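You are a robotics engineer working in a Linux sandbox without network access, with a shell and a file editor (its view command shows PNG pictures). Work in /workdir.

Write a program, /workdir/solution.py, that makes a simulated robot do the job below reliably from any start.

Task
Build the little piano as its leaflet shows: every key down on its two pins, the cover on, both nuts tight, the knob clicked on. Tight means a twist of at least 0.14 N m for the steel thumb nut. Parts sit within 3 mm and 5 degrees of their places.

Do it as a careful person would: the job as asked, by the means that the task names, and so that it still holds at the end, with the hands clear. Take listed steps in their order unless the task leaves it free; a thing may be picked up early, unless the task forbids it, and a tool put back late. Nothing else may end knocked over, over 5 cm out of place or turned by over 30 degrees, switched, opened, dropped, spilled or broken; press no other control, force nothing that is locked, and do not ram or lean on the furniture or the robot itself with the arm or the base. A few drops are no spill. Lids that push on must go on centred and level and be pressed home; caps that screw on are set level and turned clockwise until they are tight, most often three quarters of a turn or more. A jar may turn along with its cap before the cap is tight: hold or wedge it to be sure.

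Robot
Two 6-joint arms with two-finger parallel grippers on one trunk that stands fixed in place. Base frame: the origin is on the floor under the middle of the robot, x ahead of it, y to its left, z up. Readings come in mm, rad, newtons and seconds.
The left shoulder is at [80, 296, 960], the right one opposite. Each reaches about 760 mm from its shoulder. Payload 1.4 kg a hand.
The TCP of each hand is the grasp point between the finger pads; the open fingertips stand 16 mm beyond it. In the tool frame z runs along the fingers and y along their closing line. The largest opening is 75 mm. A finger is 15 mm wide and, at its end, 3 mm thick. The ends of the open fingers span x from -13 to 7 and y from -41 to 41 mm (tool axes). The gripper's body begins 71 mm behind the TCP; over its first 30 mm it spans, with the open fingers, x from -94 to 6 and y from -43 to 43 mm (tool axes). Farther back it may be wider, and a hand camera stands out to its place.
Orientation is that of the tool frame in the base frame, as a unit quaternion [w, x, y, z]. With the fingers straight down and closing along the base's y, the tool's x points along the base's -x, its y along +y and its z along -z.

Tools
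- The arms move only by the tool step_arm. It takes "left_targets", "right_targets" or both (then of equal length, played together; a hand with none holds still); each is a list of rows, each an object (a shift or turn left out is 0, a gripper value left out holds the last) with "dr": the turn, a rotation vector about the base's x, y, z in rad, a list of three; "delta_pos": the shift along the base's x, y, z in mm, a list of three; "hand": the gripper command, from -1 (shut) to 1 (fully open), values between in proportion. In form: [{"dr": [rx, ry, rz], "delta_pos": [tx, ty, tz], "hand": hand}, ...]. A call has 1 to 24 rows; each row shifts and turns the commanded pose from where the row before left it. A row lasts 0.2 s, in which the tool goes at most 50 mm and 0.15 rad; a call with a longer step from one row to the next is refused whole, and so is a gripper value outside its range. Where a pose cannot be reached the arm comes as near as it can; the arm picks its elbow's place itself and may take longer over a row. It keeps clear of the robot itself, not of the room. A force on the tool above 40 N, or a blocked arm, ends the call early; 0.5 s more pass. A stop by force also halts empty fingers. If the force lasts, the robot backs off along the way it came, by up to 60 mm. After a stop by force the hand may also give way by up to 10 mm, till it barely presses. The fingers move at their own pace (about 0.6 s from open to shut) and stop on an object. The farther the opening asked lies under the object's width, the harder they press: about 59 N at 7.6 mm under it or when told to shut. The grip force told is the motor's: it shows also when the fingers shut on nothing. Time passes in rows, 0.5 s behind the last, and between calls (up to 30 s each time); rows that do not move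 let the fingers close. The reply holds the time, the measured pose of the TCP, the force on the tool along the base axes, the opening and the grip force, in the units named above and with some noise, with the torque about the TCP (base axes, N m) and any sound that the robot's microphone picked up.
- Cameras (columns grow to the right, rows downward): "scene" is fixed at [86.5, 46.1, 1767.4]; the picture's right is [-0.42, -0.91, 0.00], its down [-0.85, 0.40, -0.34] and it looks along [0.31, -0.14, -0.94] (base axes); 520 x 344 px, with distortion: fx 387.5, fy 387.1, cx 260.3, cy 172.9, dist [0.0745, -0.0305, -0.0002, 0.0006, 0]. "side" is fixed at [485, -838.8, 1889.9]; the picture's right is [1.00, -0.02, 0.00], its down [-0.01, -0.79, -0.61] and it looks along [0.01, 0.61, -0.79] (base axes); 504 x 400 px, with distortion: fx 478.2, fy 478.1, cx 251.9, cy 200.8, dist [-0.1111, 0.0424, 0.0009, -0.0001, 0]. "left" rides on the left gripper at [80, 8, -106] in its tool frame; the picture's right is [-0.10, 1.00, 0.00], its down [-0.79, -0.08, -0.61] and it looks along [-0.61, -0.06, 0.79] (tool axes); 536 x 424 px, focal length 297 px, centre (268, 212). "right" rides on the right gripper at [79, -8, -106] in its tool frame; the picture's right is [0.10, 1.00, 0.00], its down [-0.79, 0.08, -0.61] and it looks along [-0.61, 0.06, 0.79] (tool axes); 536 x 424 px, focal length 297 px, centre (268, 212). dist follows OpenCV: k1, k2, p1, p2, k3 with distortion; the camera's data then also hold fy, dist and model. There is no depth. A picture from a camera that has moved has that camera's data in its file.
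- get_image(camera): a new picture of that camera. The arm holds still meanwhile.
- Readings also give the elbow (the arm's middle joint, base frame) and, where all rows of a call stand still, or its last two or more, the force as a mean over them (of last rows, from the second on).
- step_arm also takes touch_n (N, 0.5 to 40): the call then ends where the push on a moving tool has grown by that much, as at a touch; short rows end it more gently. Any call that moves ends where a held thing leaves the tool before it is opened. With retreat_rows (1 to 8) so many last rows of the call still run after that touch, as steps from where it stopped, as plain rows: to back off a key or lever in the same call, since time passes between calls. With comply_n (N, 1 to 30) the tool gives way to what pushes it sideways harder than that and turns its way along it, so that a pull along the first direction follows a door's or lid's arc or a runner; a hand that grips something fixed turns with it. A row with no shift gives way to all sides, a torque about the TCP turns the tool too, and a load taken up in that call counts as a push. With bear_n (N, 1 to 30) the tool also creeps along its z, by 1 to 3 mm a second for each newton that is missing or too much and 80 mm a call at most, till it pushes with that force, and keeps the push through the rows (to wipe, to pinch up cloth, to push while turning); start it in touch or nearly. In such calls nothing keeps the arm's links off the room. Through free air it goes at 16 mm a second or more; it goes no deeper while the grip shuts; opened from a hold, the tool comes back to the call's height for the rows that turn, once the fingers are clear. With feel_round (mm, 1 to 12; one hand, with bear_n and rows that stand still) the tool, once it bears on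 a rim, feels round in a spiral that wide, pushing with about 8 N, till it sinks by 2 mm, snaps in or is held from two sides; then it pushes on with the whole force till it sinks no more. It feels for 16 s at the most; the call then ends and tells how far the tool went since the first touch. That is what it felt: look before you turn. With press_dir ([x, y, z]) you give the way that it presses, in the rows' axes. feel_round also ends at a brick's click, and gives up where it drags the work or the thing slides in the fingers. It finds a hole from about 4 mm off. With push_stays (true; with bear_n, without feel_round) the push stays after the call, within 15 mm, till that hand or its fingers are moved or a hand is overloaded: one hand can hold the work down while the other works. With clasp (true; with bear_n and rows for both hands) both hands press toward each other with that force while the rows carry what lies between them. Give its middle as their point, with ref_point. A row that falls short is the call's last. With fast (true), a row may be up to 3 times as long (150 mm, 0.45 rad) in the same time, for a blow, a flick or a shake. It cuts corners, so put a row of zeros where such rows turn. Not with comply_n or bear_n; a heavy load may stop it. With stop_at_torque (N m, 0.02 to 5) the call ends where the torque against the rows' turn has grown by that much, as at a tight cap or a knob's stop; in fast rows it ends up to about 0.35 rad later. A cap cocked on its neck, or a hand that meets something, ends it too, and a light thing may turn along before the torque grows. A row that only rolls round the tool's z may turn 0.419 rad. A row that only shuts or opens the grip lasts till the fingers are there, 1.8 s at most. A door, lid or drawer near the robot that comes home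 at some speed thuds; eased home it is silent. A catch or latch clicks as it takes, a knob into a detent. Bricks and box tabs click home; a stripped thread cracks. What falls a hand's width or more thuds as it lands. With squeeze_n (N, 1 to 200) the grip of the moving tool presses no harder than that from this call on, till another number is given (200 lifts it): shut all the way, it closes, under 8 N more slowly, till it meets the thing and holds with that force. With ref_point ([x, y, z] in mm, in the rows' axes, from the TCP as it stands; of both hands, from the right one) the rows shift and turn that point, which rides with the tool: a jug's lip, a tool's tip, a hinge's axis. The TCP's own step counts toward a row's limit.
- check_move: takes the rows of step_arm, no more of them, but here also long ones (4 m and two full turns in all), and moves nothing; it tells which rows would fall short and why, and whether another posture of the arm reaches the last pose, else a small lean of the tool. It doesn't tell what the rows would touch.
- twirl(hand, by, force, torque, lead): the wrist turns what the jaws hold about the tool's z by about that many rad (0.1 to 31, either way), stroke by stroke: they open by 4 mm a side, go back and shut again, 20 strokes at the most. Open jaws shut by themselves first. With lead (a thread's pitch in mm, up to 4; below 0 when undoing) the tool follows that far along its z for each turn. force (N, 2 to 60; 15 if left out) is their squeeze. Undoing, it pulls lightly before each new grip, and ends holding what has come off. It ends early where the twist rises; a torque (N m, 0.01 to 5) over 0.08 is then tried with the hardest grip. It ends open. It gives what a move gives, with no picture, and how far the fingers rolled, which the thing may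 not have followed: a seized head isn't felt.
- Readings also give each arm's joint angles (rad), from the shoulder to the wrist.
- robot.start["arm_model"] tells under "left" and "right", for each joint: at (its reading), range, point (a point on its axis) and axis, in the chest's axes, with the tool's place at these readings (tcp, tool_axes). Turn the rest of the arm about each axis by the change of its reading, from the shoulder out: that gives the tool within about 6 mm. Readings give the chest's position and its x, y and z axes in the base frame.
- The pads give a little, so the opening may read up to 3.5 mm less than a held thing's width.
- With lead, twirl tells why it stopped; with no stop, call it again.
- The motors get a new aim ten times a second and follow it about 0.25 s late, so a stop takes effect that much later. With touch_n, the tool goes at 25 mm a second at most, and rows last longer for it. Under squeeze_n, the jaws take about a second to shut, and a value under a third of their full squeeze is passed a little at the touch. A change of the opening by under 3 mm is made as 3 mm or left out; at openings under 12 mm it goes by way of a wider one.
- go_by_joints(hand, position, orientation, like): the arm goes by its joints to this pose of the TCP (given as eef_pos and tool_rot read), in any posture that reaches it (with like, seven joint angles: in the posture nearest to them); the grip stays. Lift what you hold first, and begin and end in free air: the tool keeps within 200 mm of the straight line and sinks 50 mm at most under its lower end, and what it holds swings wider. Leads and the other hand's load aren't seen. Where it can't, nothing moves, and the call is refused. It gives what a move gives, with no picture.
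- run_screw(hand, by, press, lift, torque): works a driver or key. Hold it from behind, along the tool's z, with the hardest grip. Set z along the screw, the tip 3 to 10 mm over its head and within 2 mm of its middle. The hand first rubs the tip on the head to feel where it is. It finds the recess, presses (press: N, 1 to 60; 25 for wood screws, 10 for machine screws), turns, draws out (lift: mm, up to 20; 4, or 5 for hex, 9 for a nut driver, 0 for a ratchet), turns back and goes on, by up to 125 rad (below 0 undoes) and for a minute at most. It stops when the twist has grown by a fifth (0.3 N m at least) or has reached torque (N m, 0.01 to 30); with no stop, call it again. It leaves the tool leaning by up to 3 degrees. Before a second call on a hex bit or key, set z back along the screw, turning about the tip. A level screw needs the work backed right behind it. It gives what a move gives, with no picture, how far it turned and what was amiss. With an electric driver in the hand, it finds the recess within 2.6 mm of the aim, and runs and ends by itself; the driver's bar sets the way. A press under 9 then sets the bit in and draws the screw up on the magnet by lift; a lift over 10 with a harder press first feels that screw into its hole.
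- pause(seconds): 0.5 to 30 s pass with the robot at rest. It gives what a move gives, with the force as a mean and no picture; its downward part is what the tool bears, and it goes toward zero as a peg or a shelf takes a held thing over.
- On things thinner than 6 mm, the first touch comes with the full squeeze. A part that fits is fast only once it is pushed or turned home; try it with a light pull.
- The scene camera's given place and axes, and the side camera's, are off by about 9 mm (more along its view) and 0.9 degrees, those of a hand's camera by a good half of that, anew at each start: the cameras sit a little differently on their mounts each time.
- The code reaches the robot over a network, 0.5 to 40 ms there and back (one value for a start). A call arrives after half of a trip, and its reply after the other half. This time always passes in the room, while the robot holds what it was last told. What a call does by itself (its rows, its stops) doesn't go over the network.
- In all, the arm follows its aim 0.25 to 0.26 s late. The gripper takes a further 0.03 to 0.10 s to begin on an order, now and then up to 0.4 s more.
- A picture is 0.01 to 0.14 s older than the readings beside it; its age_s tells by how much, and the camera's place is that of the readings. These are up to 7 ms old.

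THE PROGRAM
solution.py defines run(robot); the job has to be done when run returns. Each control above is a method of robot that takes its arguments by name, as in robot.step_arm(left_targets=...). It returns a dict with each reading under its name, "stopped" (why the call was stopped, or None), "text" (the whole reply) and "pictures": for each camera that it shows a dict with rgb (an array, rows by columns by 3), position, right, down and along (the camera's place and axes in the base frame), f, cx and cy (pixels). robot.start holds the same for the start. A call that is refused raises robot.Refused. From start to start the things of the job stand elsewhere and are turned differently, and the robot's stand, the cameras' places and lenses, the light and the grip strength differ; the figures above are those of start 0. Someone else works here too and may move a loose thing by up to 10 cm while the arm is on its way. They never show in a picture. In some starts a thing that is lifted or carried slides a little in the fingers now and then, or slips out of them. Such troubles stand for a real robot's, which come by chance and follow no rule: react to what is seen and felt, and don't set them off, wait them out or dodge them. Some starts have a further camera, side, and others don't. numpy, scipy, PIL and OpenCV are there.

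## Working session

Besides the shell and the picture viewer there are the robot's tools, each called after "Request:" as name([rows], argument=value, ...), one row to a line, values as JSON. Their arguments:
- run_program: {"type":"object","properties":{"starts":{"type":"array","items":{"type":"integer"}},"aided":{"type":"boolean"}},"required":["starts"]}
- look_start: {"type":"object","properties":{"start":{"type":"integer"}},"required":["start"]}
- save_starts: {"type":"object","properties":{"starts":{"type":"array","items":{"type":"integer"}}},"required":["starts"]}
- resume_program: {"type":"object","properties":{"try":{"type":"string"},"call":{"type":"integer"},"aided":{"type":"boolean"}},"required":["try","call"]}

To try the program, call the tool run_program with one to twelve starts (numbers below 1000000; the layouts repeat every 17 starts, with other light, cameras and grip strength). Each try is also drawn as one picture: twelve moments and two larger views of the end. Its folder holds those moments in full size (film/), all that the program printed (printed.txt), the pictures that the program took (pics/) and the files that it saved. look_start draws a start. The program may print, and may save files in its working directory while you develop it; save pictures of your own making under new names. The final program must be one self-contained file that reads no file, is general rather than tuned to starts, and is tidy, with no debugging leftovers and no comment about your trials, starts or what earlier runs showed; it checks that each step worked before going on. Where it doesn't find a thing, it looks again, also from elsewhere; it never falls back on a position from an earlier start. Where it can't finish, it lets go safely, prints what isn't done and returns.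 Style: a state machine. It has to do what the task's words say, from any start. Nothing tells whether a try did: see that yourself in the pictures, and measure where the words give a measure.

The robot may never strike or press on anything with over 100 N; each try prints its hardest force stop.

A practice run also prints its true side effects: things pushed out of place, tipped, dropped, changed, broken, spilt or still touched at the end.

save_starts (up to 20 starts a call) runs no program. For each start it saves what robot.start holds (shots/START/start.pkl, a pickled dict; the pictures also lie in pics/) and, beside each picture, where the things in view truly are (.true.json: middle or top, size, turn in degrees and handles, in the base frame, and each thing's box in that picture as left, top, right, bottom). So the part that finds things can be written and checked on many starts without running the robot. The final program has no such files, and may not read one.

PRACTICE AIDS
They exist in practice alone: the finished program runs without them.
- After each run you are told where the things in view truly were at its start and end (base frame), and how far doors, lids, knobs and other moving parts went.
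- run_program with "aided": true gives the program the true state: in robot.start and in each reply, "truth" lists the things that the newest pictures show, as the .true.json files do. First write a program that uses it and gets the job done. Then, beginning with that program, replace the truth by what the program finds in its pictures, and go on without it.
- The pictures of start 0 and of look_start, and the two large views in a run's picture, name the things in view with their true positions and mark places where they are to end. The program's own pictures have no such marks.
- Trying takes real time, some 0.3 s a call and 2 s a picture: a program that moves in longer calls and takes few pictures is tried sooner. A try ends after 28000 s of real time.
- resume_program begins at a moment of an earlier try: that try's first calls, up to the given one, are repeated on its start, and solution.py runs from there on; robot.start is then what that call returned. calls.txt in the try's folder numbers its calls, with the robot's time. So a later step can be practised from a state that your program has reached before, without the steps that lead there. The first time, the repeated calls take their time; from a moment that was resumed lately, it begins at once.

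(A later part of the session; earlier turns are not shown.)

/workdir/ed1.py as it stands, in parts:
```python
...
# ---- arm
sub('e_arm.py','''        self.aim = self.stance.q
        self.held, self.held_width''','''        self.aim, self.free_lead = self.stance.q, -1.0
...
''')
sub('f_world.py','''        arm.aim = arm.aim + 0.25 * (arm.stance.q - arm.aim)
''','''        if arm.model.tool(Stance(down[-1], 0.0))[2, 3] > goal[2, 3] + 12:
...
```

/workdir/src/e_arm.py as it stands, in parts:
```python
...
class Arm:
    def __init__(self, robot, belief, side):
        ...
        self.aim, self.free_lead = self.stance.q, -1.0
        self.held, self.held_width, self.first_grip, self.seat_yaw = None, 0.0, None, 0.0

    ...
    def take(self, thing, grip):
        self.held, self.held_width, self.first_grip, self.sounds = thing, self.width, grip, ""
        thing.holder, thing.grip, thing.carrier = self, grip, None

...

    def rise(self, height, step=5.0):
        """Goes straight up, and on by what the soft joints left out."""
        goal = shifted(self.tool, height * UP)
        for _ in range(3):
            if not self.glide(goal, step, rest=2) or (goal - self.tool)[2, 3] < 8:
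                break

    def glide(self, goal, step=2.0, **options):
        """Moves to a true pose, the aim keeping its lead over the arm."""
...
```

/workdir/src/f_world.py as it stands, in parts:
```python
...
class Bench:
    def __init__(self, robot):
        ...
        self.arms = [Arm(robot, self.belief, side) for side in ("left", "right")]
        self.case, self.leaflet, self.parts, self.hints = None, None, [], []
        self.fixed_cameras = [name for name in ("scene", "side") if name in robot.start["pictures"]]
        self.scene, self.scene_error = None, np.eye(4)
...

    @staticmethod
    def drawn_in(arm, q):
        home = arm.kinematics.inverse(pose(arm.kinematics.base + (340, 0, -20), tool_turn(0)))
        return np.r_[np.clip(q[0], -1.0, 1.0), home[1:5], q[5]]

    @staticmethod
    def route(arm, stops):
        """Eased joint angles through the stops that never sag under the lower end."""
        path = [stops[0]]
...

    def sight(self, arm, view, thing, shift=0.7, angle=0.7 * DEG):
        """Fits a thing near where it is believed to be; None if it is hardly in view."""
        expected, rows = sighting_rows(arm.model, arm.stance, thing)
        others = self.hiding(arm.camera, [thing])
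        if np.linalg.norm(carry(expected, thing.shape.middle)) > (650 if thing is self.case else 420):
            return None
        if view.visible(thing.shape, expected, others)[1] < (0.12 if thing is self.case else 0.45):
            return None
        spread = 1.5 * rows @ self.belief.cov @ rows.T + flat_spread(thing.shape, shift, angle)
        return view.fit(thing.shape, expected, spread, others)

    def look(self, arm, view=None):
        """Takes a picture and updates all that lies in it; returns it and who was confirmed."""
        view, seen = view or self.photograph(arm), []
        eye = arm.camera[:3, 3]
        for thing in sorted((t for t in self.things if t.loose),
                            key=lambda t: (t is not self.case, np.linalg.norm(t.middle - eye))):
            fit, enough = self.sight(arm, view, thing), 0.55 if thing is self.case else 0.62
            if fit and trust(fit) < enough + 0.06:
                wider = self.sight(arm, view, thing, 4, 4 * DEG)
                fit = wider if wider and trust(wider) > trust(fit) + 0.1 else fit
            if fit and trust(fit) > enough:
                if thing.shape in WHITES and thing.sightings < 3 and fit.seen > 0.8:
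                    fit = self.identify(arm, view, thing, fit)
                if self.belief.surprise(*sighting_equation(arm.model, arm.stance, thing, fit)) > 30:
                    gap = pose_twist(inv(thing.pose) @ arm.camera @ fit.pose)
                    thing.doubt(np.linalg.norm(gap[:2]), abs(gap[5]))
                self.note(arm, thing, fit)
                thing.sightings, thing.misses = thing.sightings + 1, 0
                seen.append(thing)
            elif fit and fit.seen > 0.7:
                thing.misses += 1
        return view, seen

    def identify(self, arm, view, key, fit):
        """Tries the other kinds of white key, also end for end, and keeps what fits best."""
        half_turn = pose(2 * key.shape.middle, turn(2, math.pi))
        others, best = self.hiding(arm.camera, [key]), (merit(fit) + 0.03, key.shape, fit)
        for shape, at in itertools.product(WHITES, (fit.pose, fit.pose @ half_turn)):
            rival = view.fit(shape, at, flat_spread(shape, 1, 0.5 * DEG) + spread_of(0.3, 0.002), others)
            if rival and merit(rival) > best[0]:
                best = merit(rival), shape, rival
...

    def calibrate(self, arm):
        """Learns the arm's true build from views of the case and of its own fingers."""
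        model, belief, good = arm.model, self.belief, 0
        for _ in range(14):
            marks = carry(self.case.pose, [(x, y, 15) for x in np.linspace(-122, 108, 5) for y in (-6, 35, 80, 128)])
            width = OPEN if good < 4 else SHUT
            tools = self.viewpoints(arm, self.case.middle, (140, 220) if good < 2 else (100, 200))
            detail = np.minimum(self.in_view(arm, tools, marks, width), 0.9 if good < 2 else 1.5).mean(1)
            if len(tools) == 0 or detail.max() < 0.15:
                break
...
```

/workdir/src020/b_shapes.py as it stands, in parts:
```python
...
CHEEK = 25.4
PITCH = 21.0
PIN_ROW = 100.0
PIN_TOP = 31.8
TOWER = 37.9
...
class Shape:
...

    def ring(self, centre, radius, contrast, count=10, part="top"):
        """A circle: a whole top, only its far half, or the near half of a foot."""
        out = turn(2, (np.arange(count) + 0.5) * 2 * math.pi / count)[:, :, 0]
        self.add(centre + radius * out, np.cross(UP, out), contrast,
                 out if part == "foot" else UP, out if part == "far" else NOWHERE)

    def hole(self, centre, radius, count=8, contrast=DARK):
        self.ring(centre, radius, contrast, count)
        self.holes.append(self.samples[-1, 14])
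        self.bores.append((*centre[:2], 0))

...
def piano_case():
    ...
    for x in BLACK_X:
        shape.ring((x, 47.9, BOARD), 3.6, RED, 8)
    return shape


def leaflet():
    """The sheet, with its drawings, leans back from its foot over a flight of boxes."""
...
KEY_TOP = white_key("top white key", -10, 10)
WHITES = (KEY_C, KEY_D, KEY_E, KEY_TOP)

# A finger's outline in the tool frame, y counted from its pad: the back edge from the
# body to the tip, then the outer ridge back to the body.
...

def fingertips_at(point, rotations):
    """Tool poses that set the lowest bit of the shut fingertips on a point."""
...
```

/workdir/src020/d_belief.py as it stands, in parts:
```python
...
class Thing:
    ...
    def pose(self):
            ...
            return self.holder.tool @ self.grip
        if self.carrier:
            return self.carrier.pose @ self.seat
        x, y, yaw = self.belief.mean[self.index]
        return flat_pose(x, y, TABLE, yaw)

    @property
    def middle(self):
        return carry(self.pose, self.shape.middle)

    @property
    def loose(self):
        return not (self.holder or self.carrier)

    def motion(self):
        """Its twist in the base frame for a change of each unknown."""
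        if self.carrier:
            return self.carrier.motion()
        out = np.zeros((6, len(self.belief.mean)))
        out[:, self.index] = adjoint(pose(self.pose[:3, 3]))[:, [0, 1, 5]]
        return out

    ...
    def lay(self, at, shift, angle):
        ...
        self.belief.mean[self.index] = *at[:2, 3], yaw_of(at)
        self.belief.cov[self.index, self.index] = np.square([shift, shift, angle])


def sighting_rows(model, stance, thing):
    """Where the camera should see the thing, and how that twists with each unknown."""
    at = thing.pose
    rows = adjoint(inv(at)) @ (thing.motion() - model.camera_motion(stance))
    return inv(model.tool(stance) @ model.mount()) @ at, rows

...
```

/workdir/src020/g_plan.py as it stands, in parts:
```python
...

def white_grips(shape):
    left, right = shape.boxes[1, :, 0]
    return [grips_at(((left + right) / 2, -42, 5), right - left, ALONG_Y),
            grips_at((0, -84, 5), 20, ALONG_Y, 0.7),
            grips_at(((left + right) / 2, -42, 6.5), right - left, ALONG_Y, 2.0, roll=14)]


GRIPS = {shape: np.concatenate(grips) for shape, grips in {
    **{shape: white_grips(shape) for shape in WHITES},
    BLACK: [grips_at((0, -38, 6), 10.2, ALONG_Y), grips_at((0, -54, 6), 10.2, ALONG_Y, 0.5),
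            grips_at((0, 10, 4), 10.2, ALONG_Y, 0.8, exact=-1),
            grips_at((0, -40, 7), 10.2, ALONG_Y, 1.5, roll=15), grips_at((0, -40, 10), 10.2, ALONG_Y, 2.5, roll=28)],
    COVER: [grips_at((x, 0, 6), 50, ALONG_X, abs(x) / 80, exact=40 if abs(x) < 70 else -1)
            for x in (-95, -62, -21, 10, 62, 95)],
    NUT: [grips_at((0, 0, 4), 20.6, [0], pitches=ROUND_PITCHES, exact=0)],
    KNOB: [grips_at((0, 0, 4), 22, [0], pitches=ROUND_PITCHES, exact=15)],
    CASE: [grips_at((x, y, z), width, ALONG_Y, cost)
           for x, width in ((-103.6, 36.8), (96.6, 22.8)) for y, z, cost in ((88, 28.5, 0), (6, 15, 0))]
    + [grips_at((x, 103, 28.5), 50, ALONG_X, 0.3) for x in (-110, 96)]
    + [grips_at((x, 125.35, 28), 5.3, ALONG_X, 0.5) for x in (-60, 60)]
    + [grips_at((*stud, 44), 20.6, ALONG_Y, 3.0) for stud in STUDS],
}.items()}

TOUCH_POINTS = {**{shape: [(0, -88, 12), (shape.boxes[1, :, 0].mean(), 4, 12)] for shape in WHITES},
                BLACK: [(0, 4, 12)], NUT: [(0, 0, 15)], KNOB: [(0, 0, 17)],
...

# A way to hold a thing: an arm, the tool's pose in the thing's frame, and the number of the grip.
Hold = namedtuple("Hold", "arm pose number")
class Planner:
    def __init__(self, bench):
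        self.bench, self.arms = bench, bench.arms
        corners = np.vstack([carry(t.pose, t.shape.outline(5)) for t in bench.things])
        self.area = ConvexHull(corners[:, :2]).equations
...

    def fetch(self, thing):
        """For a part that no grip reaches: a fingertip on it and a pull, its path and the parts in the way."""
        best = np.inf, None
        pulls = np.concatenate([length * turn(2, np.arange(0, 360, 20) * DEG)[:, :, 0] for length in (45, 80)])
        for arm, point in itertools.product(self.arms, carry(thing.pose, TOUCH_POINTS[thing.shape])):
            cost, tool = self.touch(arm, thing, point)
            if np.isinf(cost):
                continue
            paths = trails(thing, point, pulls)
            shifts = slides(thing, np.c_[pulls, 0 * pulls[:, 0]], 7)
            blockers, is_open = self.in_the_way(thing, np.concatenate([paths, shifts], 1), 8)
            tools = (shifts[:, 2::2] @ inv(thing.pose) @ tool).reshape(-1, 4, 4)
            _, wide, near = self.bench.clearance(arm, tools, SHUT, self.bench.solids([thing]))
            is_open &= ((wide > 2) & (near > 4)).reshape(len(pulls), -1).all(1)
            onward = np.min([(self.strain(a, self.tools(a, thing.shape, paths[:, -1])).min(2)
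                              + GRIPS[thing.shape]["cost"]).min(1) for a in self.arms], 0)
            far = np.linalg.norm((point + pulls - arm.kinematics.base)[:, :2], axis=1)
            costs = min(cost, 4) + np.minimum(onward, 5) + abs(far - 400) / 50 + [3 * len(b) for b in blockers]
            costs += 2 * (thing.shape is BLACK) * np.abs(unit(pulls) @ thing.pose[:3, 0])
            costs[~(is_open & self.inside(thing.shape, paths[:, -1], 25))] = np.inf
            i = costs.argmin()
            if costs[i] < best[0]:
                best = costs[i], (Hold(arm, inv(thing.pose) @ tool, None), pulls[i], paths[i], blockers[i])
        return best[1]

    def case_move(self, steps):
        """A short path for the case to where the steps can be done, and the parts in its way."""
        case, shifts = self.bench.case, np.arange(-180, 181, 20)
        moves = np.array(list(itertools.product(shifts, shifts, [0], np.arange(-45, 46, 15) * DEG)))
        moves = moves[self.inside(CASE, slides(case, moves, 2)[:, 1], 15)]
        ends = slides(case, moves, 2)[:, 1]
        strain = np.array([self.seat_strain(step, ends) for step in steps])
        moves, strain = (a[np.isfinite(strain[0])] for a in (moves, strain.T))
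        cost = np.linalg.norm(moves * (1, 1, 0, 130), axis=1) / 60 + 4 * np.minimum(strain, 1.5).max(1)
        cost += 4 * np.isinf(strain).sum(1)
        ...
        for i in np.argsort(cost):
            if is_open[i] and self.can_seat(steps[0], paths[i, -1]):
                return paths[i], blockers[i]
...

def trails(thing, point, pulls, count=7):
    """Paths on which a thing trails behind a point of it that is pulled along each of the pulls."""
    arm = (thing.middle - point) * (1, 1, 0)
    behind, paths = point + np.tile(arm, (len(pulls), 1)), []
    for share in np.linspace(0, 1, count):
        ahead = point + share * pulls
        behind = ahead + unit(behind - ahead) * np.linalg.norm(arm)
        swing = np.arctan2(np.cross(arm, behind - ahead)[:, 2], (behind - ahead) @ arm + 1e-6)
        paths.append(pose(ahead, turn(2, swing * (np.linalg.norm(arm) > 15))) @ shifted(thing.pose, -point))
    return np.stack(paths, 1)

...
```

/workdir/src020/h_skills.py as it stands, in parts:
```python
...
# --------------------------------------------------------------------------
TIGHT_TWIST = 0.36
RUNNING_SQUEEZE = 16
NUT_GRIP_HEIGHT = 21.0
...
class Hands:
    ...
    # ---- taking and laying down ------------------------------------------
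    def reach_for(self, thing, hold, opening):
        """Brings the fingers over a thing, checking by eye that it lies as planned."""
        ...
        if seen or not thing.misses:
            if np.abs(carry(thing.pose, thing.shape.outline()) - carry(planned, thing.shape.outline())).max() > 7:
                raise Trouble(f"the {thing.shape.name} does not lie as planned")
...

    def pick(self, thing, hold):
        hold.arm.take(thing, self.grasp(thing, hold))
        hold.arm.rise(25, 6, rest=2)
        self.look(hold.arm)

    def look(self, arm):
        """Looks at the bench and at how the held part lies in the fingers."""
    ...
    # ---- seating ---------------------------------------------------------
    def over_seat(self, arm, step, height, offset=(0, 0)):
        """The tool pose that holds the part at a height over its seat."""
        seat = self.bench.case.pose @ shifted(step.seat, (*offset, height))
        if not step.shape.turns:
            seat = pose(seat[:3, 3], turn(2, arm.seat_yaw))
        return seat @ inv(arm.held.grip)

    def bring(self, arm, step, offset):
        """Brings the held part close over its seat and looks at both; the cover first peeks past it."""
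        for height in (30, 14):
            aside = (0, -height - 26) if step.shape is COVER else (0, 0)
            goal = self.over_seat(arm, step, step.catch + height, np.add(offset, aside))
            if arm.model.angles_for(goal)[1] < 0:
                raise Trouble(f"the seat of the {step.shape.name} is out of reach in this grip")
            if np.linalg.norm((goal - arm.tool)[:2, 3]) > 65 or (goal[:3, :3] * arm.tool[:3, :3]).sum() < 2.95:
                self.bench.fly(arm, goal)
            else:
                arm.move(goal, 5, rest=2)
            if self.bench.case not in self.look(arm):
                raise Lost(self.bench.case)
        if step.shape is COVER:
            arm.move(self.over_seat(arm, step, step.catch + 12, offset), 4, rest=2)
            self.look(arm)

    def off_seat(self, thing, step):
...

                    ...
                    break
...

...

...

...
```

```bash
cd /workdir; cat > ed2.py <<'E'
from sub import *
subdef('e_arm.py','rise','''
    def rise(self, height, step=5.0):
        """Goes straight up, and on by what the soft joints left out."""
        goal = shifted(self.tool, height * UP)
        for extra in (6, 0, 0):
            if not self.glide(shifted(goal, extra * UP), step, rest=2) or (goal - self.tool)[2, 3] < 6:
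                break
''')
subdef('b_shapes.py','ring','''
    def ring(self, centre, radius, contrast, count=10, part="top"):
        """A circle: a whole top, only its far half, or the near half of a foot.

        With a radius under zero the face lies outside it.
        """
        out = turn(2, (np.arange(count) + 0.5) * 2 * math.pi / count)[:, :, 0]
        self.add(centre + abs(radius) * out, np.sign(radius) * np.cross(UP, out), contrast,
                 out if part == "foot" else UP, out if part == "far" else NOWHERE)
''')
sub('b_shapes.py','''        shape.ring((x, 47.9, BOARD), 3.6, RED, 8)
''','''        shape.ring((x, 47.9, BOARD), 3.6, RED, 8)
    shape.ring((*SHAFT, SHAFT_TOP), -2.9, RED, 14, "far")
    shape.edge((left, 78.3, TOWER - 0.3), (-inner, 78.3, TOWER - 0.3), ANY, UP)
    shape.edge((inner, 78.3, TOWER - 0.3), (right, 78.3, TOWER - 0.3), ANY, UP)
''')
sub('f_world.py','''        self.case, self.leaflet, self.parts, self.hints = None, None, [], []
''','''        self.case, self.leaflet, self.parts, self.hints, self.marks = None, None, [], [], []
''')
subdef('f_world.py','sight','''
    def sight(self, arm, view, thing, shift=0.7, angle=0.7 * DEG):
        """Fits a thing near where it is believed to be; None if it is hardly in view."""
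        expected, rows = sighting_rows(arm.model, arm.stance, thing)
        others = self.hiding(arm.camera, [thing])
        if np.linalg.norm(carry(expected, thing.shape.middle)) > (650 if thing is self.case else 420):
            return None
        samples, share = view.visible(thing.shape, expected, others)
        if len(samples) < 16 if thing is self.case or thing.carrier else share < 0.45:
            return None
        spread = 1.5 * rows @ self.belief.cov @ rows.T + flat_spread(thing.shape, shift, angle)
        return view.fit(thing.shape, expected, spread, others)
''')
subdef('f_world.py','look','''
    def look(self, arm, view=None):
        """Takes a picture and updates all that lies in it; returns it and who was confirmed."""
        view, seen, eye = view or self.photograph(arm), [], arm.camera[:3, 3]
        lying = sorted((t for t in self.parts if t.loose), key=lambda t: np.linalg.norm(t.middle - eye))
        for thing in [self.case] + self.marks + lying:
            placed = thing.carrier or thing
            fit, enough = self.sight(arm, view, thing), 0.55 if thing is self.case else 0.62
            if fit and trust(fit) < enough + 0.06 and fit.seen > 0.12:
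                wider = self.sight(arm, view, thing, 4, 4 * DEG)
                fit = wider if wider and trust(wider) > trust(fit) + 0.1 else fit
            if fit and trust(fit) > enough:
                if thing.shape in WHITES and thing.sightings < 3 and fit.seen > 0.8:
                    fit = self.identify(arm, view, thing, fit)
                if self.belief.surprise(*sighting_equation(arm.model, arm.stance, thing, fit)) > 30:
                    gap = pose_twist(inv(thing.pose) @ arm.camera @ fit.pose)
                    placed.doubt(np.linalg.norm(gap[:2]), abs(gap[5]))
                self.note(arm, thing, fit)
                placed.sightings, placed.misses = placed.sightings + 1, 0
                seen.append(placed)
            elif fit and (fit.seen > 0.7 or thing is self.case and trust(fit) < 0.3):
                thing.misses += 1
        return view, seen

    def lean_of(self, arm, view, key):
        """By what angle a seated key is seen to stand askew on its pins."""
        guess = inv(arm.camera) @ key.pose
        fit = view.fit(key.shape, guess, spread_of(0.3, (0.002, 0.002, 1.5 * DEG)), self.hiding(arm.camera, [key]))
        return pose_twist(inv(guess) @ fit.pose)[5] if fit and fit.support > 0.65 and fit.seen > 0.15 else None
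''')
sub('f_world.py','''    def calibrate(self, arm):
''','''    def views_of_case(self, arm, heights, width, finest=1.5):
        """Poses from which the arm's camera shows the case, and how well."""
        marks = carry(self.case.pose, [(x, y, 15) for x in np.linspace(-122, 108, 5) for y in (-6, 35, 80, 128)])
        tools = self.viewpoints(arm, self.case.middle, heights)
        return tools, np.minimum(self.in_view(arm, tools, marks, width), finest).mean(1)

    def check_case(self):
        """Looks at the case from the best pose of either arm."""
        options = [(detail / (2 if arm.held else 1), arm, tool) for arm in self.arms
                   for tool, detail in zip(*self.views_of_case(arm, (110, 200), arm.width))]
        _, arm, tool = max(options, key=lambda option: option[0])
        self.travel(arm, tool)
        if self.case not in self.look(arm)[1]:
            raise Lost(self.case)

    def calibrate(self, arm):
''')
sub('f_world.py','''            marks = carry(self.case.pose, [(x, y, 15) for x in np.linspace(-122, 108, 5) for y in (-6, 35, 80, 128)])
            width = OPEN if good < 4 else SHUT
            tools = self.viewpoints(arm, self.case.middle, (140, 220) if good < 2 else (100, 200))
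            detail = np.minimum(self.in_view(arm, tools, marks, width), 0.9 if good < 2 else 1.5).mean(1)
''','''            width = OPEN if good < 4 else SHUT
            heights, finest = ((140, 220), 0.9) if good < 2 else ((100, 200), 1.5)
            tools, detail = self.views_of_case(arm, heights, width, finest)
''')
E
python ed2.py; cat u8.py; for s in 34 37 38 42; do bash nt.sh 020_start$s 100 | grep -B3 -m2 "case is not"; done
```

```text
# u8.py run ck lo hi : case fits in the pictures lo..hi using checkpoint ck
from dev import *
d=glob.glob('runs/'+sys.argv[1]+'*')[0];ck=glob.glob(d+f'/ck{sys.argv[2]}_*')[0];lo,hi=int(sys.argv[3]),int(sys.argv[4])
L=pickle.load(open(d+'/log.pkl','rb'));m=restore(ck);b=m.bench;ims=[]
for i,a,v in views(L,b,lo,hi):
    a.model.begin_picture(a.stance)
    ex,rows=sighting_rows(a.model,a.stance,b.case);oth=b.hiding(a.camera,[b.case]);f=b.sight(a,v,b.case)
    print(i,a.side,'share',round(v.visible(CASE,ex,oth)[1],2),'fit',f and (round(f.support,2),round(f.seen,2),pose_twist(inv(ex)@f.pose).round(2)))
    im=canvas(v,1);drawfit(im,v,CASE,f.pose if f else ex,oth,1);ims.append(up(im,i))
cv2.imwrite('v/a.png',mont(ims[-6:],3))
[1357] grasp w 49.0 off [-0.1 -0.6 -1.2]
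[1359] held [0.1 0.2 -0.5 0.2 -0.1 0.1] 49.0 2
[1361] held [0. 0.2 -0.5 0.1 -0.1 0.1] 49.0 2
[1361] TROUBLE SET_DOWN 13 the case is not where it was
--
[1398] grasp w 49.0 off [-0.6 0.1 0.3]
[1400] held [0.8 0.2 -0.1 0.2 0.2 0.1] 49.0 2
[1403] held [0.5 0.4 -1. 1.2 0.1 -0.] 49.0 1
[1403] TROUBLE SET_DOWN 13 the case is not where it was
[1128] grasp w 49.1 off [-0.7 0.2 -0.7]
[1130] held [0.4 0. 0. 0.2 0.1 -0.] 49.1 0
[1133] held [0.6 0. -0.2 0.2 0.1 -0.] 49.1 0
[1133] TROUBLE SET_DOWN 13 the case is not where it was
--
[1171] grasp w 49.1 off [0.2 -0.2 0.2]
[1173] held [0.2 0.1 0. 0.3 -0. 0.] 49.1 1
[1175] held [0.1 0.3 -1. 1.5 -0.1 -0.1] 49.1 0
[1175] TROUBLE SET_DOWN 13 the case is not where it was
[1063] held [0.6 -0.1 0.4 -0. 0. -0.] 19.4 1
[1064] == ck 1064 TIGHTEN 14
[1067] held [0.4 0.2 0.3 -0. 0. 0.] 19.4 0
[1067] TROUBLE TIGHTEN 14 the case is not where it was
--
[1117] held [0.1 0. 0.5 -0. 0. -0.] 19.7 1
[1118] == ck 1118 TIGHTEN 14
[1120] held [0.2 -0. 0.4 -0. 0. -0.] 19.7 0
[1120] TROUBLE TIGHTEN 14 the case is not where it was
[1274] grasp w 49.0 off [-0.9 -0.5 0.9]
[1276] held [-1. -0.1 -0. 0. 0.1 0.] 49.0 1
[1279] held [-1.1 -0.2 -0.2 0.1 0.1 -0.] 49.0 0
[1279] TROUBLE SET_DOWN 13 the case is not where it was
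--
[1319] grasp w 49.1 off [0.9 -1.8 0.1]
[1321] held [-0.3 -0.1 -0. 0. 0. -0.4] 49.1 0
[1325] held [-0.6 -0.1 -0.3 0.1 0.1 -0.4] 49.1 0
[1325] TROUBLE SET_DOWN 13 the case is not where it was
```

```bash
cd /workdir; cat > x5.py <<'E'
# case / cover fits in the pictures where the case was lost
from u9 import *
ims=[]
for run,idx in(('020_start34',(1361,1403)),('020_start37',(1133,1175)),('020_start38',(1067,1120)),('020_start42',(1279,1325))):
    for i,m,a,v in allviews(run,min(idx)-1,max(idx)):
        if i not in idx: continue
        b=m.bench;b.marks=[t for t in b.parts if t.carrier and t.shape is COVER];m.moves=0;m.choose();t,h=m.plan[:2];t.holder=a;t.grip=inv(h.pose);im=canvas(v,1);o=[]
        for th in [b.case]+b.marks:
            ex,rows=sighting_rows(a.model,a.stance,th);oth=b.hiding(a.camera,[th]);f=b.sight(a,v,th);n=len(v.visible(th.shape,ex,oth)[0])
            o.append(f'{th.shape.name} n{n} '+(f't{trust(f):.2f} {pose_twist(inv(ex)@f.pose)[:3].round(1)}' if f else '-'))
            drawfit(im,v,th.shape,f.pose if f else ex,oth,1,(0,255,0) if th is b.case else (255,0,255))
        t.holder=None;print(run[-2:],i,*o);ims.append(up(im,i))
cv2.imwrite('v/a.png',mont(ims,3))
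E
cp -r src src_tmp; rm -r src_tmp; python x5.py
```

```text
34 1361 case n20 t0.97 [ 1.2 -0.6  0.4]
34 1403 case n28 t0.94 [ 0.5 -0.7  0.7]
37 1133 case n30 t0.96 [ 0.7 -0.3  0.6]
37 1175 case n32 t0.96 [ 0.5 -0.7  0.4]
38 1067 case n30 t0.96 [-0.1 -0.7 -0.1] cover n82 t0.75 [0.7 0.3 0.4]
38 1120 case n28 t0.96 [-0.8  0.9 -0.2] cover n79 t0.74 [0.8 1.9 0.2]
42 1279 case n20 t0.72 [ 0.9 -1.7  1.1]
42 1325 case n25 t0.95 [0.  0.  0.4]
```

View /workdir/v/a.png

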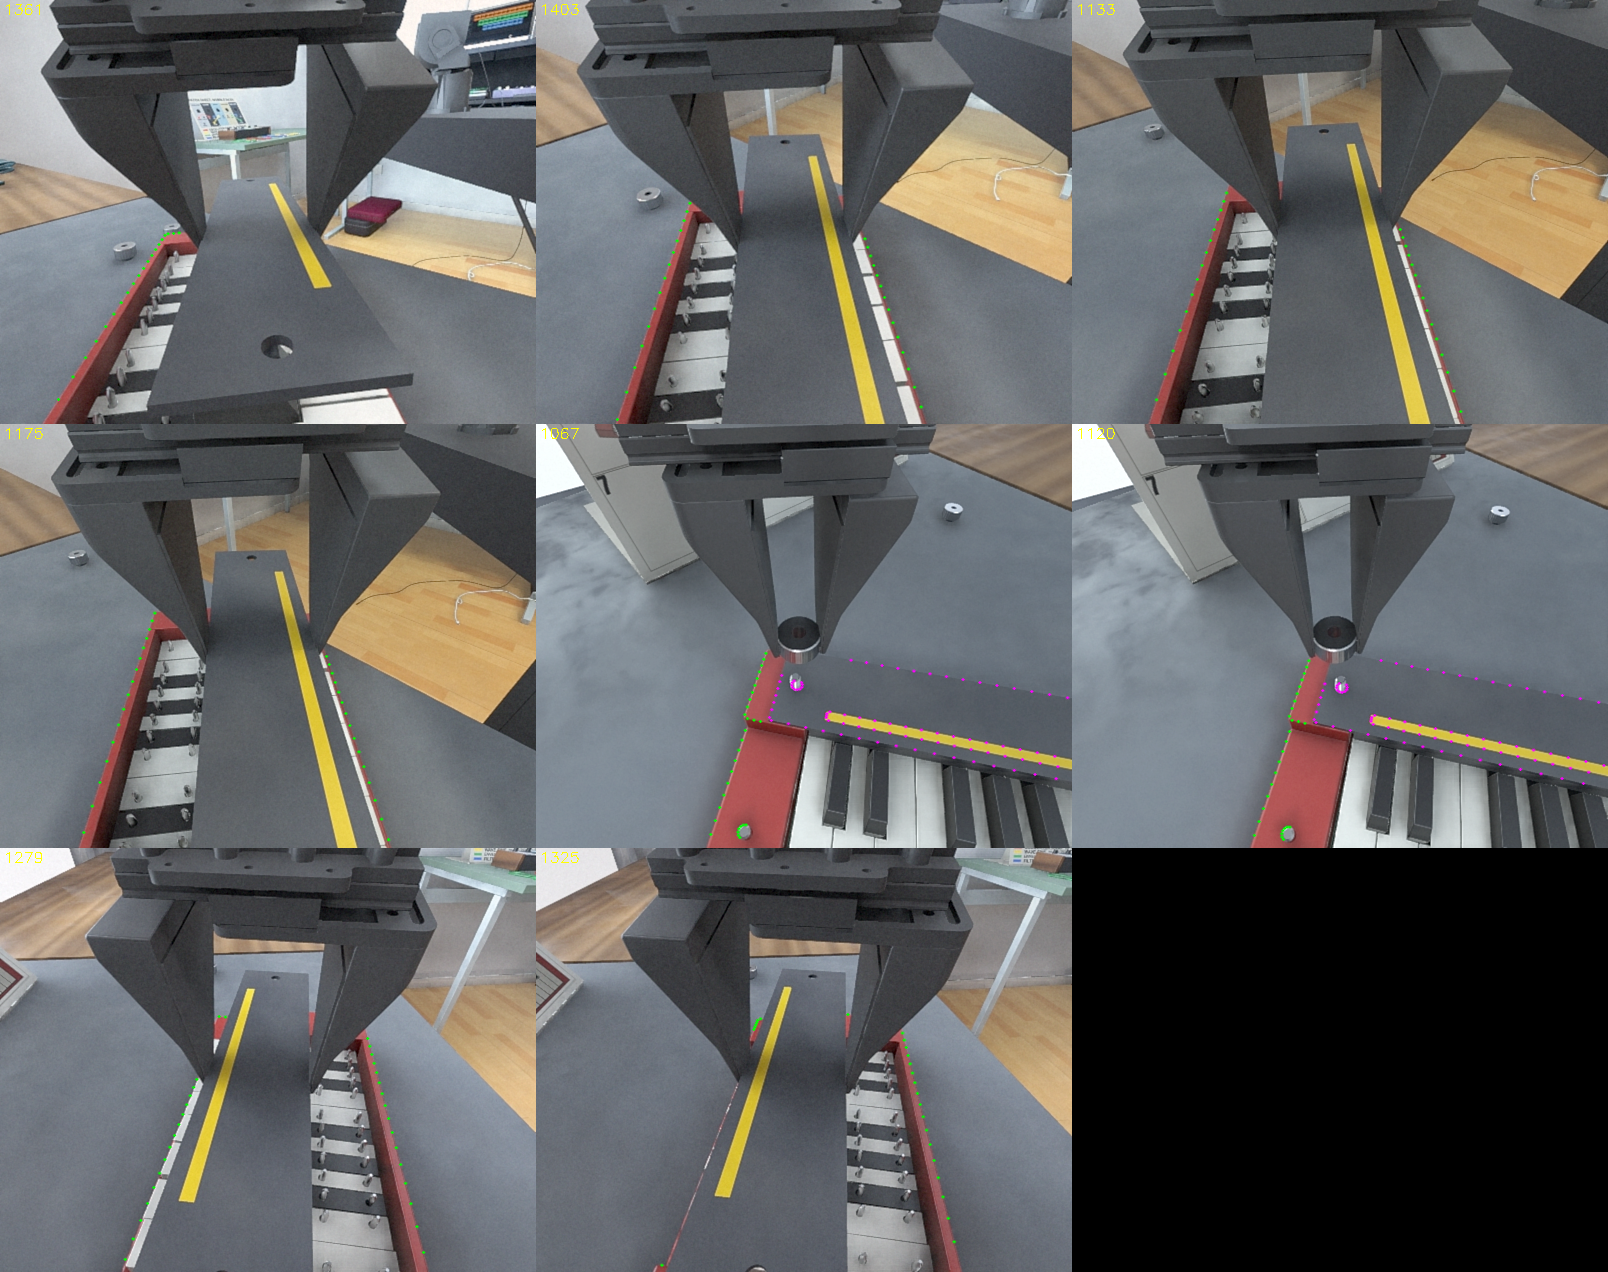

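```bash
cd /workdir; cat > ed3.py <<'E'
from sub import *
# ---- belief: seated parts keep unknowns for their play
sub('d_belief.py','''        if self.carrier:
            return self.carrier.pose @ self.seat
        x, y, yaw = self.belief.mean[self.index]
        return flat_pose(x, y, TABLE, yaw)
''','''        x, y, yaw = self.belief.mean[self.index]
        if self.carrier:
            return self.carrier.pose @ self.seat @ flat_pose(x, y, 0, yaw)
        return flat_pose(x, y, TABLE, yaw)

    @property
    def lean(self):
        """The angle by which a seated part stands askew."""
        return self.belief.mean[self.index[2]]
''')
subdef('d_belief.py','motion','''
    def motion(self):
        """Its twist in the base frame for a change of each unknown."""
        out = self.carrier.motion() if self.carrier else np.zeros((6, len(self.belief.mean)))
        out[:, self.index] = adjoint(self.pose if self.carrier else pose(self.pose[:3, 3]))[:, [0, 1, 5]]
        return out
''')
sub('d_belief.py','''        self.belief.cov[self.index, self.index] = np.square([shift, shift, angle])

''','''        self.belief.cov[self.index, self.index] = np.square([shift, shift, angle])

    def sit(self, case, seat):
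        """Takes it to be on its seat, somewhere within the play of its bores."""
        self.lay(np.eye(4), 0.25, (0.2 if self.shape is COVER else 1.4) * DEG)
        self.carrier, self.seat = case, seat

''')
subdef('f_world.py','lean_of','')
sub('f_world.py','''                if self.belief.surprise(*sighting_equation(arm.model, arm.stance, thing, fit)) > 30:
''','''                surprise = self.belief.surprise(*sighting_equation(arm.model, arm.stance, thing, fit))
                if surprise > 30 and placed not in seen:
''')
sub('f_world.py','''                seen.append(placed)
''','''                seen += {thing, placed}
''')
sub('f_world.py','''            if fit and trust(fit) < enough + 0.06 and fit.seen > 0.12:
''','''            if fit and trust(fit) < enough + 0.06 and fit.seen > 0.12 and not thing.carrier:
''')
sub('f_world.py','''                if thing.shape in WHITES and thing.sightings < 3 and fit.seen > 0.8:
''','''                if thing.shape in WHITES and thing.loose and thing.sightings < 3 and fit.seen > 0.8:
''')
# ---- arm
sub('e_arm.py','''self.held, self.held_width, self.first_grip, self.seat_yaw = None, 0.0, None, 0.0''','''self.held, self.held_width, self.seat_yaw = None, 0.0, 0.0''')
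sub('e_arm.py','''        self.held, self.held_width, self.first_grip, self.sounds = thing, self.width, grip, ""
''','''        self.held, self.held_width, self.seat_yaw, self.sounds = thing, self.width, 0.0, ""
''')
subdef('e_arm.py','nudge','''
    def nudge(self, shift, spin=NOWHERE, about=None, **options):
        return self.sway(np.array([shift], float), [spin], about, **options)
''')
# ---- shapes
subdef('b_shapes.py','fingertips_at','''
def fingertips_at(point, rotations, normal=NOWHERE):
    """Tool poses that set the lowest bit of the shut fingertips on a point, or just off it along a normal."""
    tips = np.vstack([outline[2:5] for outline in finger_outlines(0)]) @ np.swapaxes(rotations, -1, -2)
    lowest = tips[..., 2:].min(-2, keepdims=True)
    weights = np.exp(lowest - tips[..., 2:])
    middle = (weights * tips).sum(-2) / weights.sum(-2)
    middle[..., 2:] = lowest[..., 0, :]
    bulge = np.where(tips[..., 2] < lowest[..., 0] + 4, (middle[..., None, :] - tips) @ normal, 0).max(-1)
    return pose(point - middle + (bulge[..., None] + 4) * normal, rotations)
''',indent='')
# ---- planner
subdef('g_plan.py','white_grips','''
def white_grips(shape):
    left, right = shape.boxes[1, :, 0]
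    return [grips_at(((left + right) / 2, -42, 5), right - left, ALONG_Y),
            grips_at((0, -84, 5), 20, ALONG_Y, 0.7),
            grips_at(((left + right) / 2, 11, 4), right - left, ALONG_Y, 1.2, exact=-1),
            grips_at((0, -92, 4), 20, [90], 1.2, {48: 2.0}),
            grips_at(((left + right) / 2, 12, 4), right - left, [-90], 1.2, {48: 2.0}),
            grips_at(((left + right) / 2, -42, 6.5), right - left, ALONG_Y, 2.0, roll=14)]


def white_hooks(shape):
    left, right = shape.boxes[1, :, 0]
    middle = (left + right) / 2
    return [(0, -100, 0, -1), (middle, 20, 0, 1), (0, -88, 0, 0), (middle, 4, 0, 0), (10, -88, 1, 0), (-10, -88, -1, 0),
            (right, -40, 1, 0), (left, -40, -1, 0), (right, 8, 1, 0), (left, 8, -1, 0)]


def round_hooks(radius):
    return [(0, 0, 0, 0)] + [(*(radius * out), *out) for out in turn(2, np.arange(0, 360, 20) * DEG)[:, :2, 0]]
''',indent='')
s=open('src/g_plan.py').read();i=s.index('TOUCH_POINTS = ');j=s.index('# A way to hold a thing')
s=s[:i]+'''# Where shut fingertips slide a part: x, y and the outward normal of its edge; with none they rub on its top.
HOOKS = {**{shape: white_hooks(shape) for shape in WHITES},
         BLACK: [(0, -63, 0, -1), (0, 20, 0, 1), (0, 4, 0, 0), (5.1, 10, 1, 0), (-5.1, 10, -1, 0)],
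         COVER: [(x, 25 * side, 0, side) for x in (-97, -50, 0, 50, 97) for side in (1, -1)]
         + [(107, 0, 1, 0), (-107, 0, -1, 0)] + [(x, -5, 0, 0) for x in (-76, 0, 76)],
         NUT: round_hooks(10.5), KNOB: round_hooks(11)}

'''+s[j:];open('src/g_plan.py','w').write(s)
sub('g_plan.py','''        self.bench, self.arms = bench, bench.arms
''','''        self.bench, self.arms, self.hooked = bench, bench.arms, []
''')
subdef('g_plan.py','touch','''
    def touch(self, arm, thing, hook):
        """The easiest hold of the shut fingertips at a hook: its cost, the hold, the point and the normal."""
        point = carry(thing.pose, (*hook[:2], thing.shape.boxes[0, 1, 2] - 4))
        normal, heading = thing.pose[:3, :2] @ hook[2:], math.atan2(*(point - arm.kinematics.base)[1::-1])
        tilts, spins = np.array(list(itertools.product((-45, -35, -20, 0, 20, 35, 44, 51, 57),
                                                       (0, 45, -45, 70, -70, 90, -90)))).T * DEG
        tools = fingertips_at(point, turn(2, heading) @ turn(1, -tilts) @ turn(2, spins) @ FINGERS_DOWN, normal)
        _, wide, near = self.bench.clearance(arm, tools, SHUT, self.bench.solids([thing]))
        costs = self.strain(arm, tools, 0.01) + tilts ** 2 + 0.2 * np.abs(spins)
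        costs[(wide < 4) | (near < 2)] = np.inf
        return costs.min(), Hold(arm, inv(thing.pose) @ tools[costs.argmin()], None), point, normal
''')
subdef('g_plan.py','fetch','''
    def fetch(self, thing):
        """For a part that no grip reaches: a hold at a hook and a pull, its path and the parts in the way."""
        best = np.inf, None
        for arm, hook in itertools.product(self.arms, HOOKS[thing.shape]):
            cost, hold, point, normal = self.touch(arm, thing, hook)
            if np.isinf(cost):
                continue
            if normal.any():
                ways = turn(2, np.array([0, 20, -20]) * DEG * thing.shape.turns) @ -normal
            else:
                ways = turn(2, np.arange(0, 360, 20) * DEG)[:, :, 0]
            pulls = np.concatenate([45 * ways, 80 * ways])
            paths, shifts = trails(thing, point, pulls), slides(thing, np.c_[pulls, 0 * pulls[:, 0]], 7)
            blockers, is_open = self.in_the_way(thing, np.concatenate([paths, shifts], 1), 8)
            tools = (shifts[:, 2::2] @ hold.pose).reshape(-1, 4, 4)
            _, wide, near = self.bench.clearance(arm, tools, SHUT, self.bench.solids([thing]))
            is_open &= ((wide > 2) & (near > 4)).reshape(len(pulls), -1).all(1)
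            onward = np.min([(self.strain(a, self.tools(a, thing.shape, paths[:, -1])).min(2)
                              + GRIPS[thing.shape]["cost"]).min(1) for a in self.arms], 0)
            far = np.linalg.norm((point + pulls - arm.kinematics.base)[:, :2], axis=1)
            costs = min(cost, 3) + np.minimum(onward, 5) + abs(far - 400) / 50 + [3 * len(b) for b in blockers]
            costs += 3 * (not normal.any()) + 2 * sum(np.linalg.norm(point - p) < 8 for p in self.hooked)
            costs[~(is_open & self.inside(thing.shape, paths[:, -1], 25))] = np.inf
            i = costs.argmin()
            if costs[i] < best[0]:
                best = costs[i], (hold, point, pulls[i], paths[i], blockers[i])
        return best[1]

    def straightening(self, key):
        """A hold beside the front of a seated white key and the push that sets it straight, or None."""
        cost, hold, _, normal = min((self.touch(arm, key, (10, -88, 1, 0)) for arm in self.arms), key=lambda t: t[0])
        return (hold, -(8 + 88 * key.lean) * normal) if np.isfinite(cost) else None
''')
sub('g_plan.py','''    def case_move(self, steps):
        """A short path for the case to where the steps can be done, and the parts in its way."""''','''    def case_move(self, needed, later):
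        """A short path for the case to where the needed steps, and most later ones, can be done; and the parts in its way."""''')
sub('g_plan.py','''        strain = np.array([self.seat_strain(step, ends) for step in steps])
        moves, strain = (a[np.isfinite(strain[0])] for a in (moves, strain.T))''','''        strain = np.array([self.seat_strain(step, ends) for step in needed + later])
        moves, strain = (a[np.isfinite(strain[:len(needed)]).all(0)] for a in (moves, strain.T))''')
sub('g_plan.py','''self.can_seat(steps[0], paths[i, -1]):''','''all(self.can_seat(step, paths[i, -1]) for step in needed):''')
subdef('g_plan.py','trails','''
def trails(thing, point, pulls, count=7):
    """Paths on which a thing slides and swings as a point of it is led along each of the pulls."""
    lever, swing, paths = (point - thing.middle) * (1, 1, 0), np.zeros(len(pulls)), []
    inertia = (np.ptp(thing.shape.outline(), axis=0) ** 2).sum() / 12 + lever @ lever
    for share in np.linspace(0, 1, count):
        paths.append(pose(point + share * pulls, turn(2, swing)) @ shifted(thing.pose, -point))
        swing = swing + np.cross(turn(2, swing) @ lever, pulls)[:, 2] / inertia / (count - 1)
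    return np.stack(paths, 1)
''',indent='')
# ---- skills
sub('h_skills.py','''TIGHT_TWIST = 0.36
RUNNING_SQUEEZE = 16''','''AIMED_TWIST, LEAST_TWIST = 0.24, 0.18
RUNNING_SQUEEZE = 30''')
sub('h_skills.py','def reach_for(self, thing, hold, opening):','def reach_for(self, thing, hold, opening, leeway=7):')
sub('h_skills.py','.max() > 7:','.max() > leeway:')
subdef('h_skills.py','pick','''
    def pick(self, thing, hold):
        hold.arm.take(thing, self.grasp(thing, hold))
        hold.arm.rise(22, 6)
        self.look(hold.arm, first=True)
''')
subdef('h_skills.py','look','''
    def look(self, arm, first=False):
        """Looks at the bench and at the held part: first for how it lies in the fingers, then for whether it slid."""
        thing, view = arm.held, self.bench.photograph(arm)
        guess, to_part = inv(arm.model.mount()) @ thing.grip, adjoint(inv(thing.grip) @ pose((0, 0, 9)))
        if thing.shape.turns:
            near, far = spread_of((1.2, 0.4, 0.8), (0.01, 0.02, 0.01)), spread_of((5, 0.6, 5), (0.015, 0.2, 0.015))
        else:
            near, far = spread_of((1.2, 0.4, 0.6), 0.003), spread_of((2, 0.6, 4), 0.003)
        fit, slid = (view.fit(thing.shape, guess, to_part @ spread @ to_part.T) for spread in (near / (1 if first else 30), far))
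        if slid and trust(slid) > max(trust(fit) + 0.25 if fit else 0, 0.72):
            thing.grip = arm.model.mount() @ slid.pose
        elif first and fit and trust(fit) > 0.45:
            thing.grip = arm.model.mount() @ fit.pose
        return self.bench.look(arm, view)[1]
''')
subdef('h_skills.py','let_go','''
    @staticmethod
    def let_go(arm, play=PLAY_TO_SEAT):
        """Opens a little and draws the fingers straight up."""
        arm.held = None
        arm.set_width(min(arm.width + play, OPEN))
        arm.rise(28)
''')
subdef('h_skills.py','over_seat','''
    def over_seat(self, arm, step, height, offset=(0, 0)):
        """The tool pose that holds the part at a height over its seat."""
        place = pose((*offset, height), turn(2, arm.seat_yaw))
        return self.bench.case.pose @ step.seat @ place @ inv(arm.held.grip)

    def passing_lean(self, step):
        """The turn on its pins that lets a key pass the white keys beside it."""
        leans = [key.lean for key in self.bench.marks if abs(key.seat[0, 3] - step.seat[0, 3]) < PITCH + 1]
        if not leans:
            return 0.0
        if step.shape is BLACK:
            return np.clip(np.mean(leans), -KEY_PLAY, KEY_PLAY)
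        return np.clip((leans[0] + 0.3 * DEG) / (2 if step.shape is KEY_TOP else 1), 0, KEY_PLAY)
''')
subdef('h_skills.py','bring','''
    def bring(self, arm, step, offset):
        """Brings the held part close over its seat and looks at both; the cover first peeks past it."""
        bench = self.bench
        for height, aside in ((30, 56), (14, 40), (12, 0)) if step.shape is COVER else ((30, 0), (14, 0)):
            goals = np.array([self.over_seat(arm, step, step.catch + h, np.add(offset, (0, share * aside)))
                              for share in (-1, -0.65, 0.7, 0) for h in (height, 12)])
            room, wide, _ = bench.clearance(arm, goals, arm.width, (), arm.load())
            if room.max() < 0:
                raise Trouble(f"the seat of the {step.shape.name} is out of reach in this grip")
            goal = goals[np.argmax((room > 0) * (1 + (wide > 3)))]
            if np.linalg.norm((goal - arm.tool)[:2, 3]) > 65 or (goal[:3, :3] * arm.tool[:3, :3]).sum() < 2.95:
                bench.fly(arm, goal)
            else:
                arm.move(goal, 5, rest=2)
            if bench.case not in self.look(arm) and bench.case.misses:
                raise Lost(bench.case)
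            if step.shape in KEYS:
                arm.seat_yaw = self.passing_lean(step)
''')
subdef('h_skills.py','thread','''
    def thread(self, arm, step):
        """Lowers the held part over its pins, studs or shaft till they guide it."""
        guided = step.catch - min(4.0, (step.catch - step.drop) / 2)
        down = min(step.drop + 2, guided)
        for attempt, offset in enumerate(((0, 0), (0, 0), (0.8, 0), (-0.8, 0), (0, 0.8))):
            self.bring(arm, step, offset)
            arm.descend(self.over_seat(arm, step, step.drop, offset), step.catch - step.drop)
            for radius in (3.0, 5.0, None):
                self.look(arm)
                beside, height = self.off_seat(arm.held, step)
                if beside > 4.5 or height < down or radius is None:
                    break
                if height > guided:
                    arm.orbit(radius)
                else:
                    arm.rock(arm.held.pose[:3, 3], 2.5 * DEG if step.shape is not COVER else 0.7 * DEG)
                arm.descend(self.over_seat(arm, step, step.drop, offset), step.catch + 5)
            if beside < 3.5 and height < (down if attempt < 2 else guided):
                if step.shape in WHITES and arm.seat_yaw > 0.5 * DEG:
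                    arm.nudge(NOWHERE, -1.3 * arm.seat_yaw * UP, arm.held.pose[:3, 3])
                return
            arm.relax()
            arm.rise(step.catch + 20 - height, 4)
            self.bench.unsettle()
        raise Trouble(f"the {step.shape.name} does not go into its seat")
''')
subdef('h_skills.py','press_down','''
    def press_down(self, thing, hold):
        """Presses the shut fingertips on a part on the case; returns how high it lies over its seat."""
        arm = hold.arm
        spot = carry(thing.pose, (*carry(hold.pose, (0, 0, 9))[:2], thing.shape.height))
        goal = fingertips_at(spot, (thing.pose @ hold.pose)[:3, :3])
        arm.set_width(0)
        for radius in (3.0, 4.5, None):
            arm.move(shifted(goal, 15 * UP), 4, rest=1)
            arm.glide(shifted(goal, min(arm.pressing, 0) * UP - arm.give(3.5) * UP), 2.5, rest=2)
            height = (arm.tool - goal)[2, 3]
            if height < 2 or radius is None:
                break
            arm.orbit(radius)
        arm.relax()
        arm.rise(30 - min(height, 0), 6)
        return height
''')
subdef('h_skills.py','wrench','''
    def wrench(self, arm, nut, angle, idle):
        """Turns the gripped nut on by small steps, at most by an angle; returns the twist that it took."""
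        arm.set_width(0, squeeze_n=FULL_SQUEEZE)
        readings, twists = [0.0, 0.0], []
        for _ in range(int(angle / (1.5 * DEG))):
            arm.nudge(NOWHERE, -1.5 * DEG * UP, nut.middle)
            readings.append(arm.torque[2] - idle)
            twists.append(np.mean(readings[-3:]))
            if twists[-1] > AIMED_TWIST or len(twists) > 10 and twists[-1] < twists[-9] + 0.02:
                break
        return max(twists)
''')
subdef('h_skills.py','screw','''
    def screw(self, arm, nut):
        """Turns a nut that the fingers hold on its stud clockwise, stroke by stroke, till it is tight."""
        turned, idle, snug, stop = 0.0, [0.04], False, 0.12
        for _ in range(70):
            tools, now = self.sweep(arm, nut)
            arm.set_width(0, squeeze_n=RUNNING_SQUEEZE)
            if not 17 < arm.width < 23:
                raise Trouble(f"the grip on the nut is {arm.width:.0f} mm wide")
            start, twist = arm.stance.q[5], 0.0
            if not snug:
                tools[:, 2, 3] = arm.tool[2, 3] - arm.give(2.5)
                free = arm.play(list(arm.model.angles_for(tools[now + 1:])[0]), rest=1, stop_at_torque=stop)
                snug = not free or arm.torque[2] > np.median(idle) + 0.07
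                idle += [arm.torque[2]] if free else []
            left = (len(tools) - 1 - now) * 7.5 * DEG - (start - arm.stance.q[5])
            if snug and left > 40 * DEG:
                twist, snug, stop = self.wrench(arm, nut, left, np.median(idle)), False, stop + 0.02
            turned += start - arm.stance.q[5]
            arm.relax()
            arm.set_width(NUT_OPENING, squeeze_n=FULL_SQUEEZE)
            if twist > LEAST_TWIST or turned > 24 * math.pi:
                return twist > LEAST_TWIST
            self.bench.look(arm)
            tools, now = self.sweep(arm, nut)
            arm.play(list(arm.model.angles_for(tools[:now + 1][::-1])[0]), rest=1)
        return False
''')
sub('h_skills.py','''        if case not in self.bench.look(arm)[1]:
            raise Lost(case)
''','''        self.bench.check_case()
''')
subdef('h_skills.py','pull','''
    def push(self, thing, hold, shift):
        """Hooks the shut fingertips behind a part, or sets them on it, and leads them along a level shift."""
        arm = hold.arm
        self.reach_for(thing, hold, 0.0, 20)
        goal = shifted(thing.pose @ hold.pose, shift)
        arm.descend(thing.pose @ hold.pose)
        for _ in range(4 + int(np.linalg.norm(shift) / 12)):
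            rest = (goal - arm.tool)[:3, 3]
            far = np.linalg.norm(rest[:2])
            if far < 2.5:
                break
            lift = max(rest[2], min(arm.pressing - arm.give(2.0), 3))
            arm.glide(shifted(arm.tool, np.r_[rest[:2] * min(1, 15 / far), lift]), 3)
        arm.relax()
        arm.rise(40, 6)
''')
sub('b_shapes.py','''PITCH = 21.0
''','''PITCH = 21.0
KEY_PLAY = 1.8 * DEG
''')
sub('b_shapes.py','''WHITES = (KEY_C, KEY_D, KEY_E, KEY_TOP)
''','''WHITES = (KEY_C, KEY_D, KEY_E, KEY_TOP)
KEYS = WHITES + (BLACK,)
''')
sub('f_world.py','''    def identify(self, arm, view, key, fit):''','''    def unsettle(self):
        """Forgets where within their play the seated parts stand."""
        for mark in self.marks:
            mark.sit(self.case, mark.seat)

    def identify(self, arm, view, key, fit):''')
E
python ed3.py; sed -n 1,75p src/i_machine.py >/dev/null; echo ok
```

```text
ok
```

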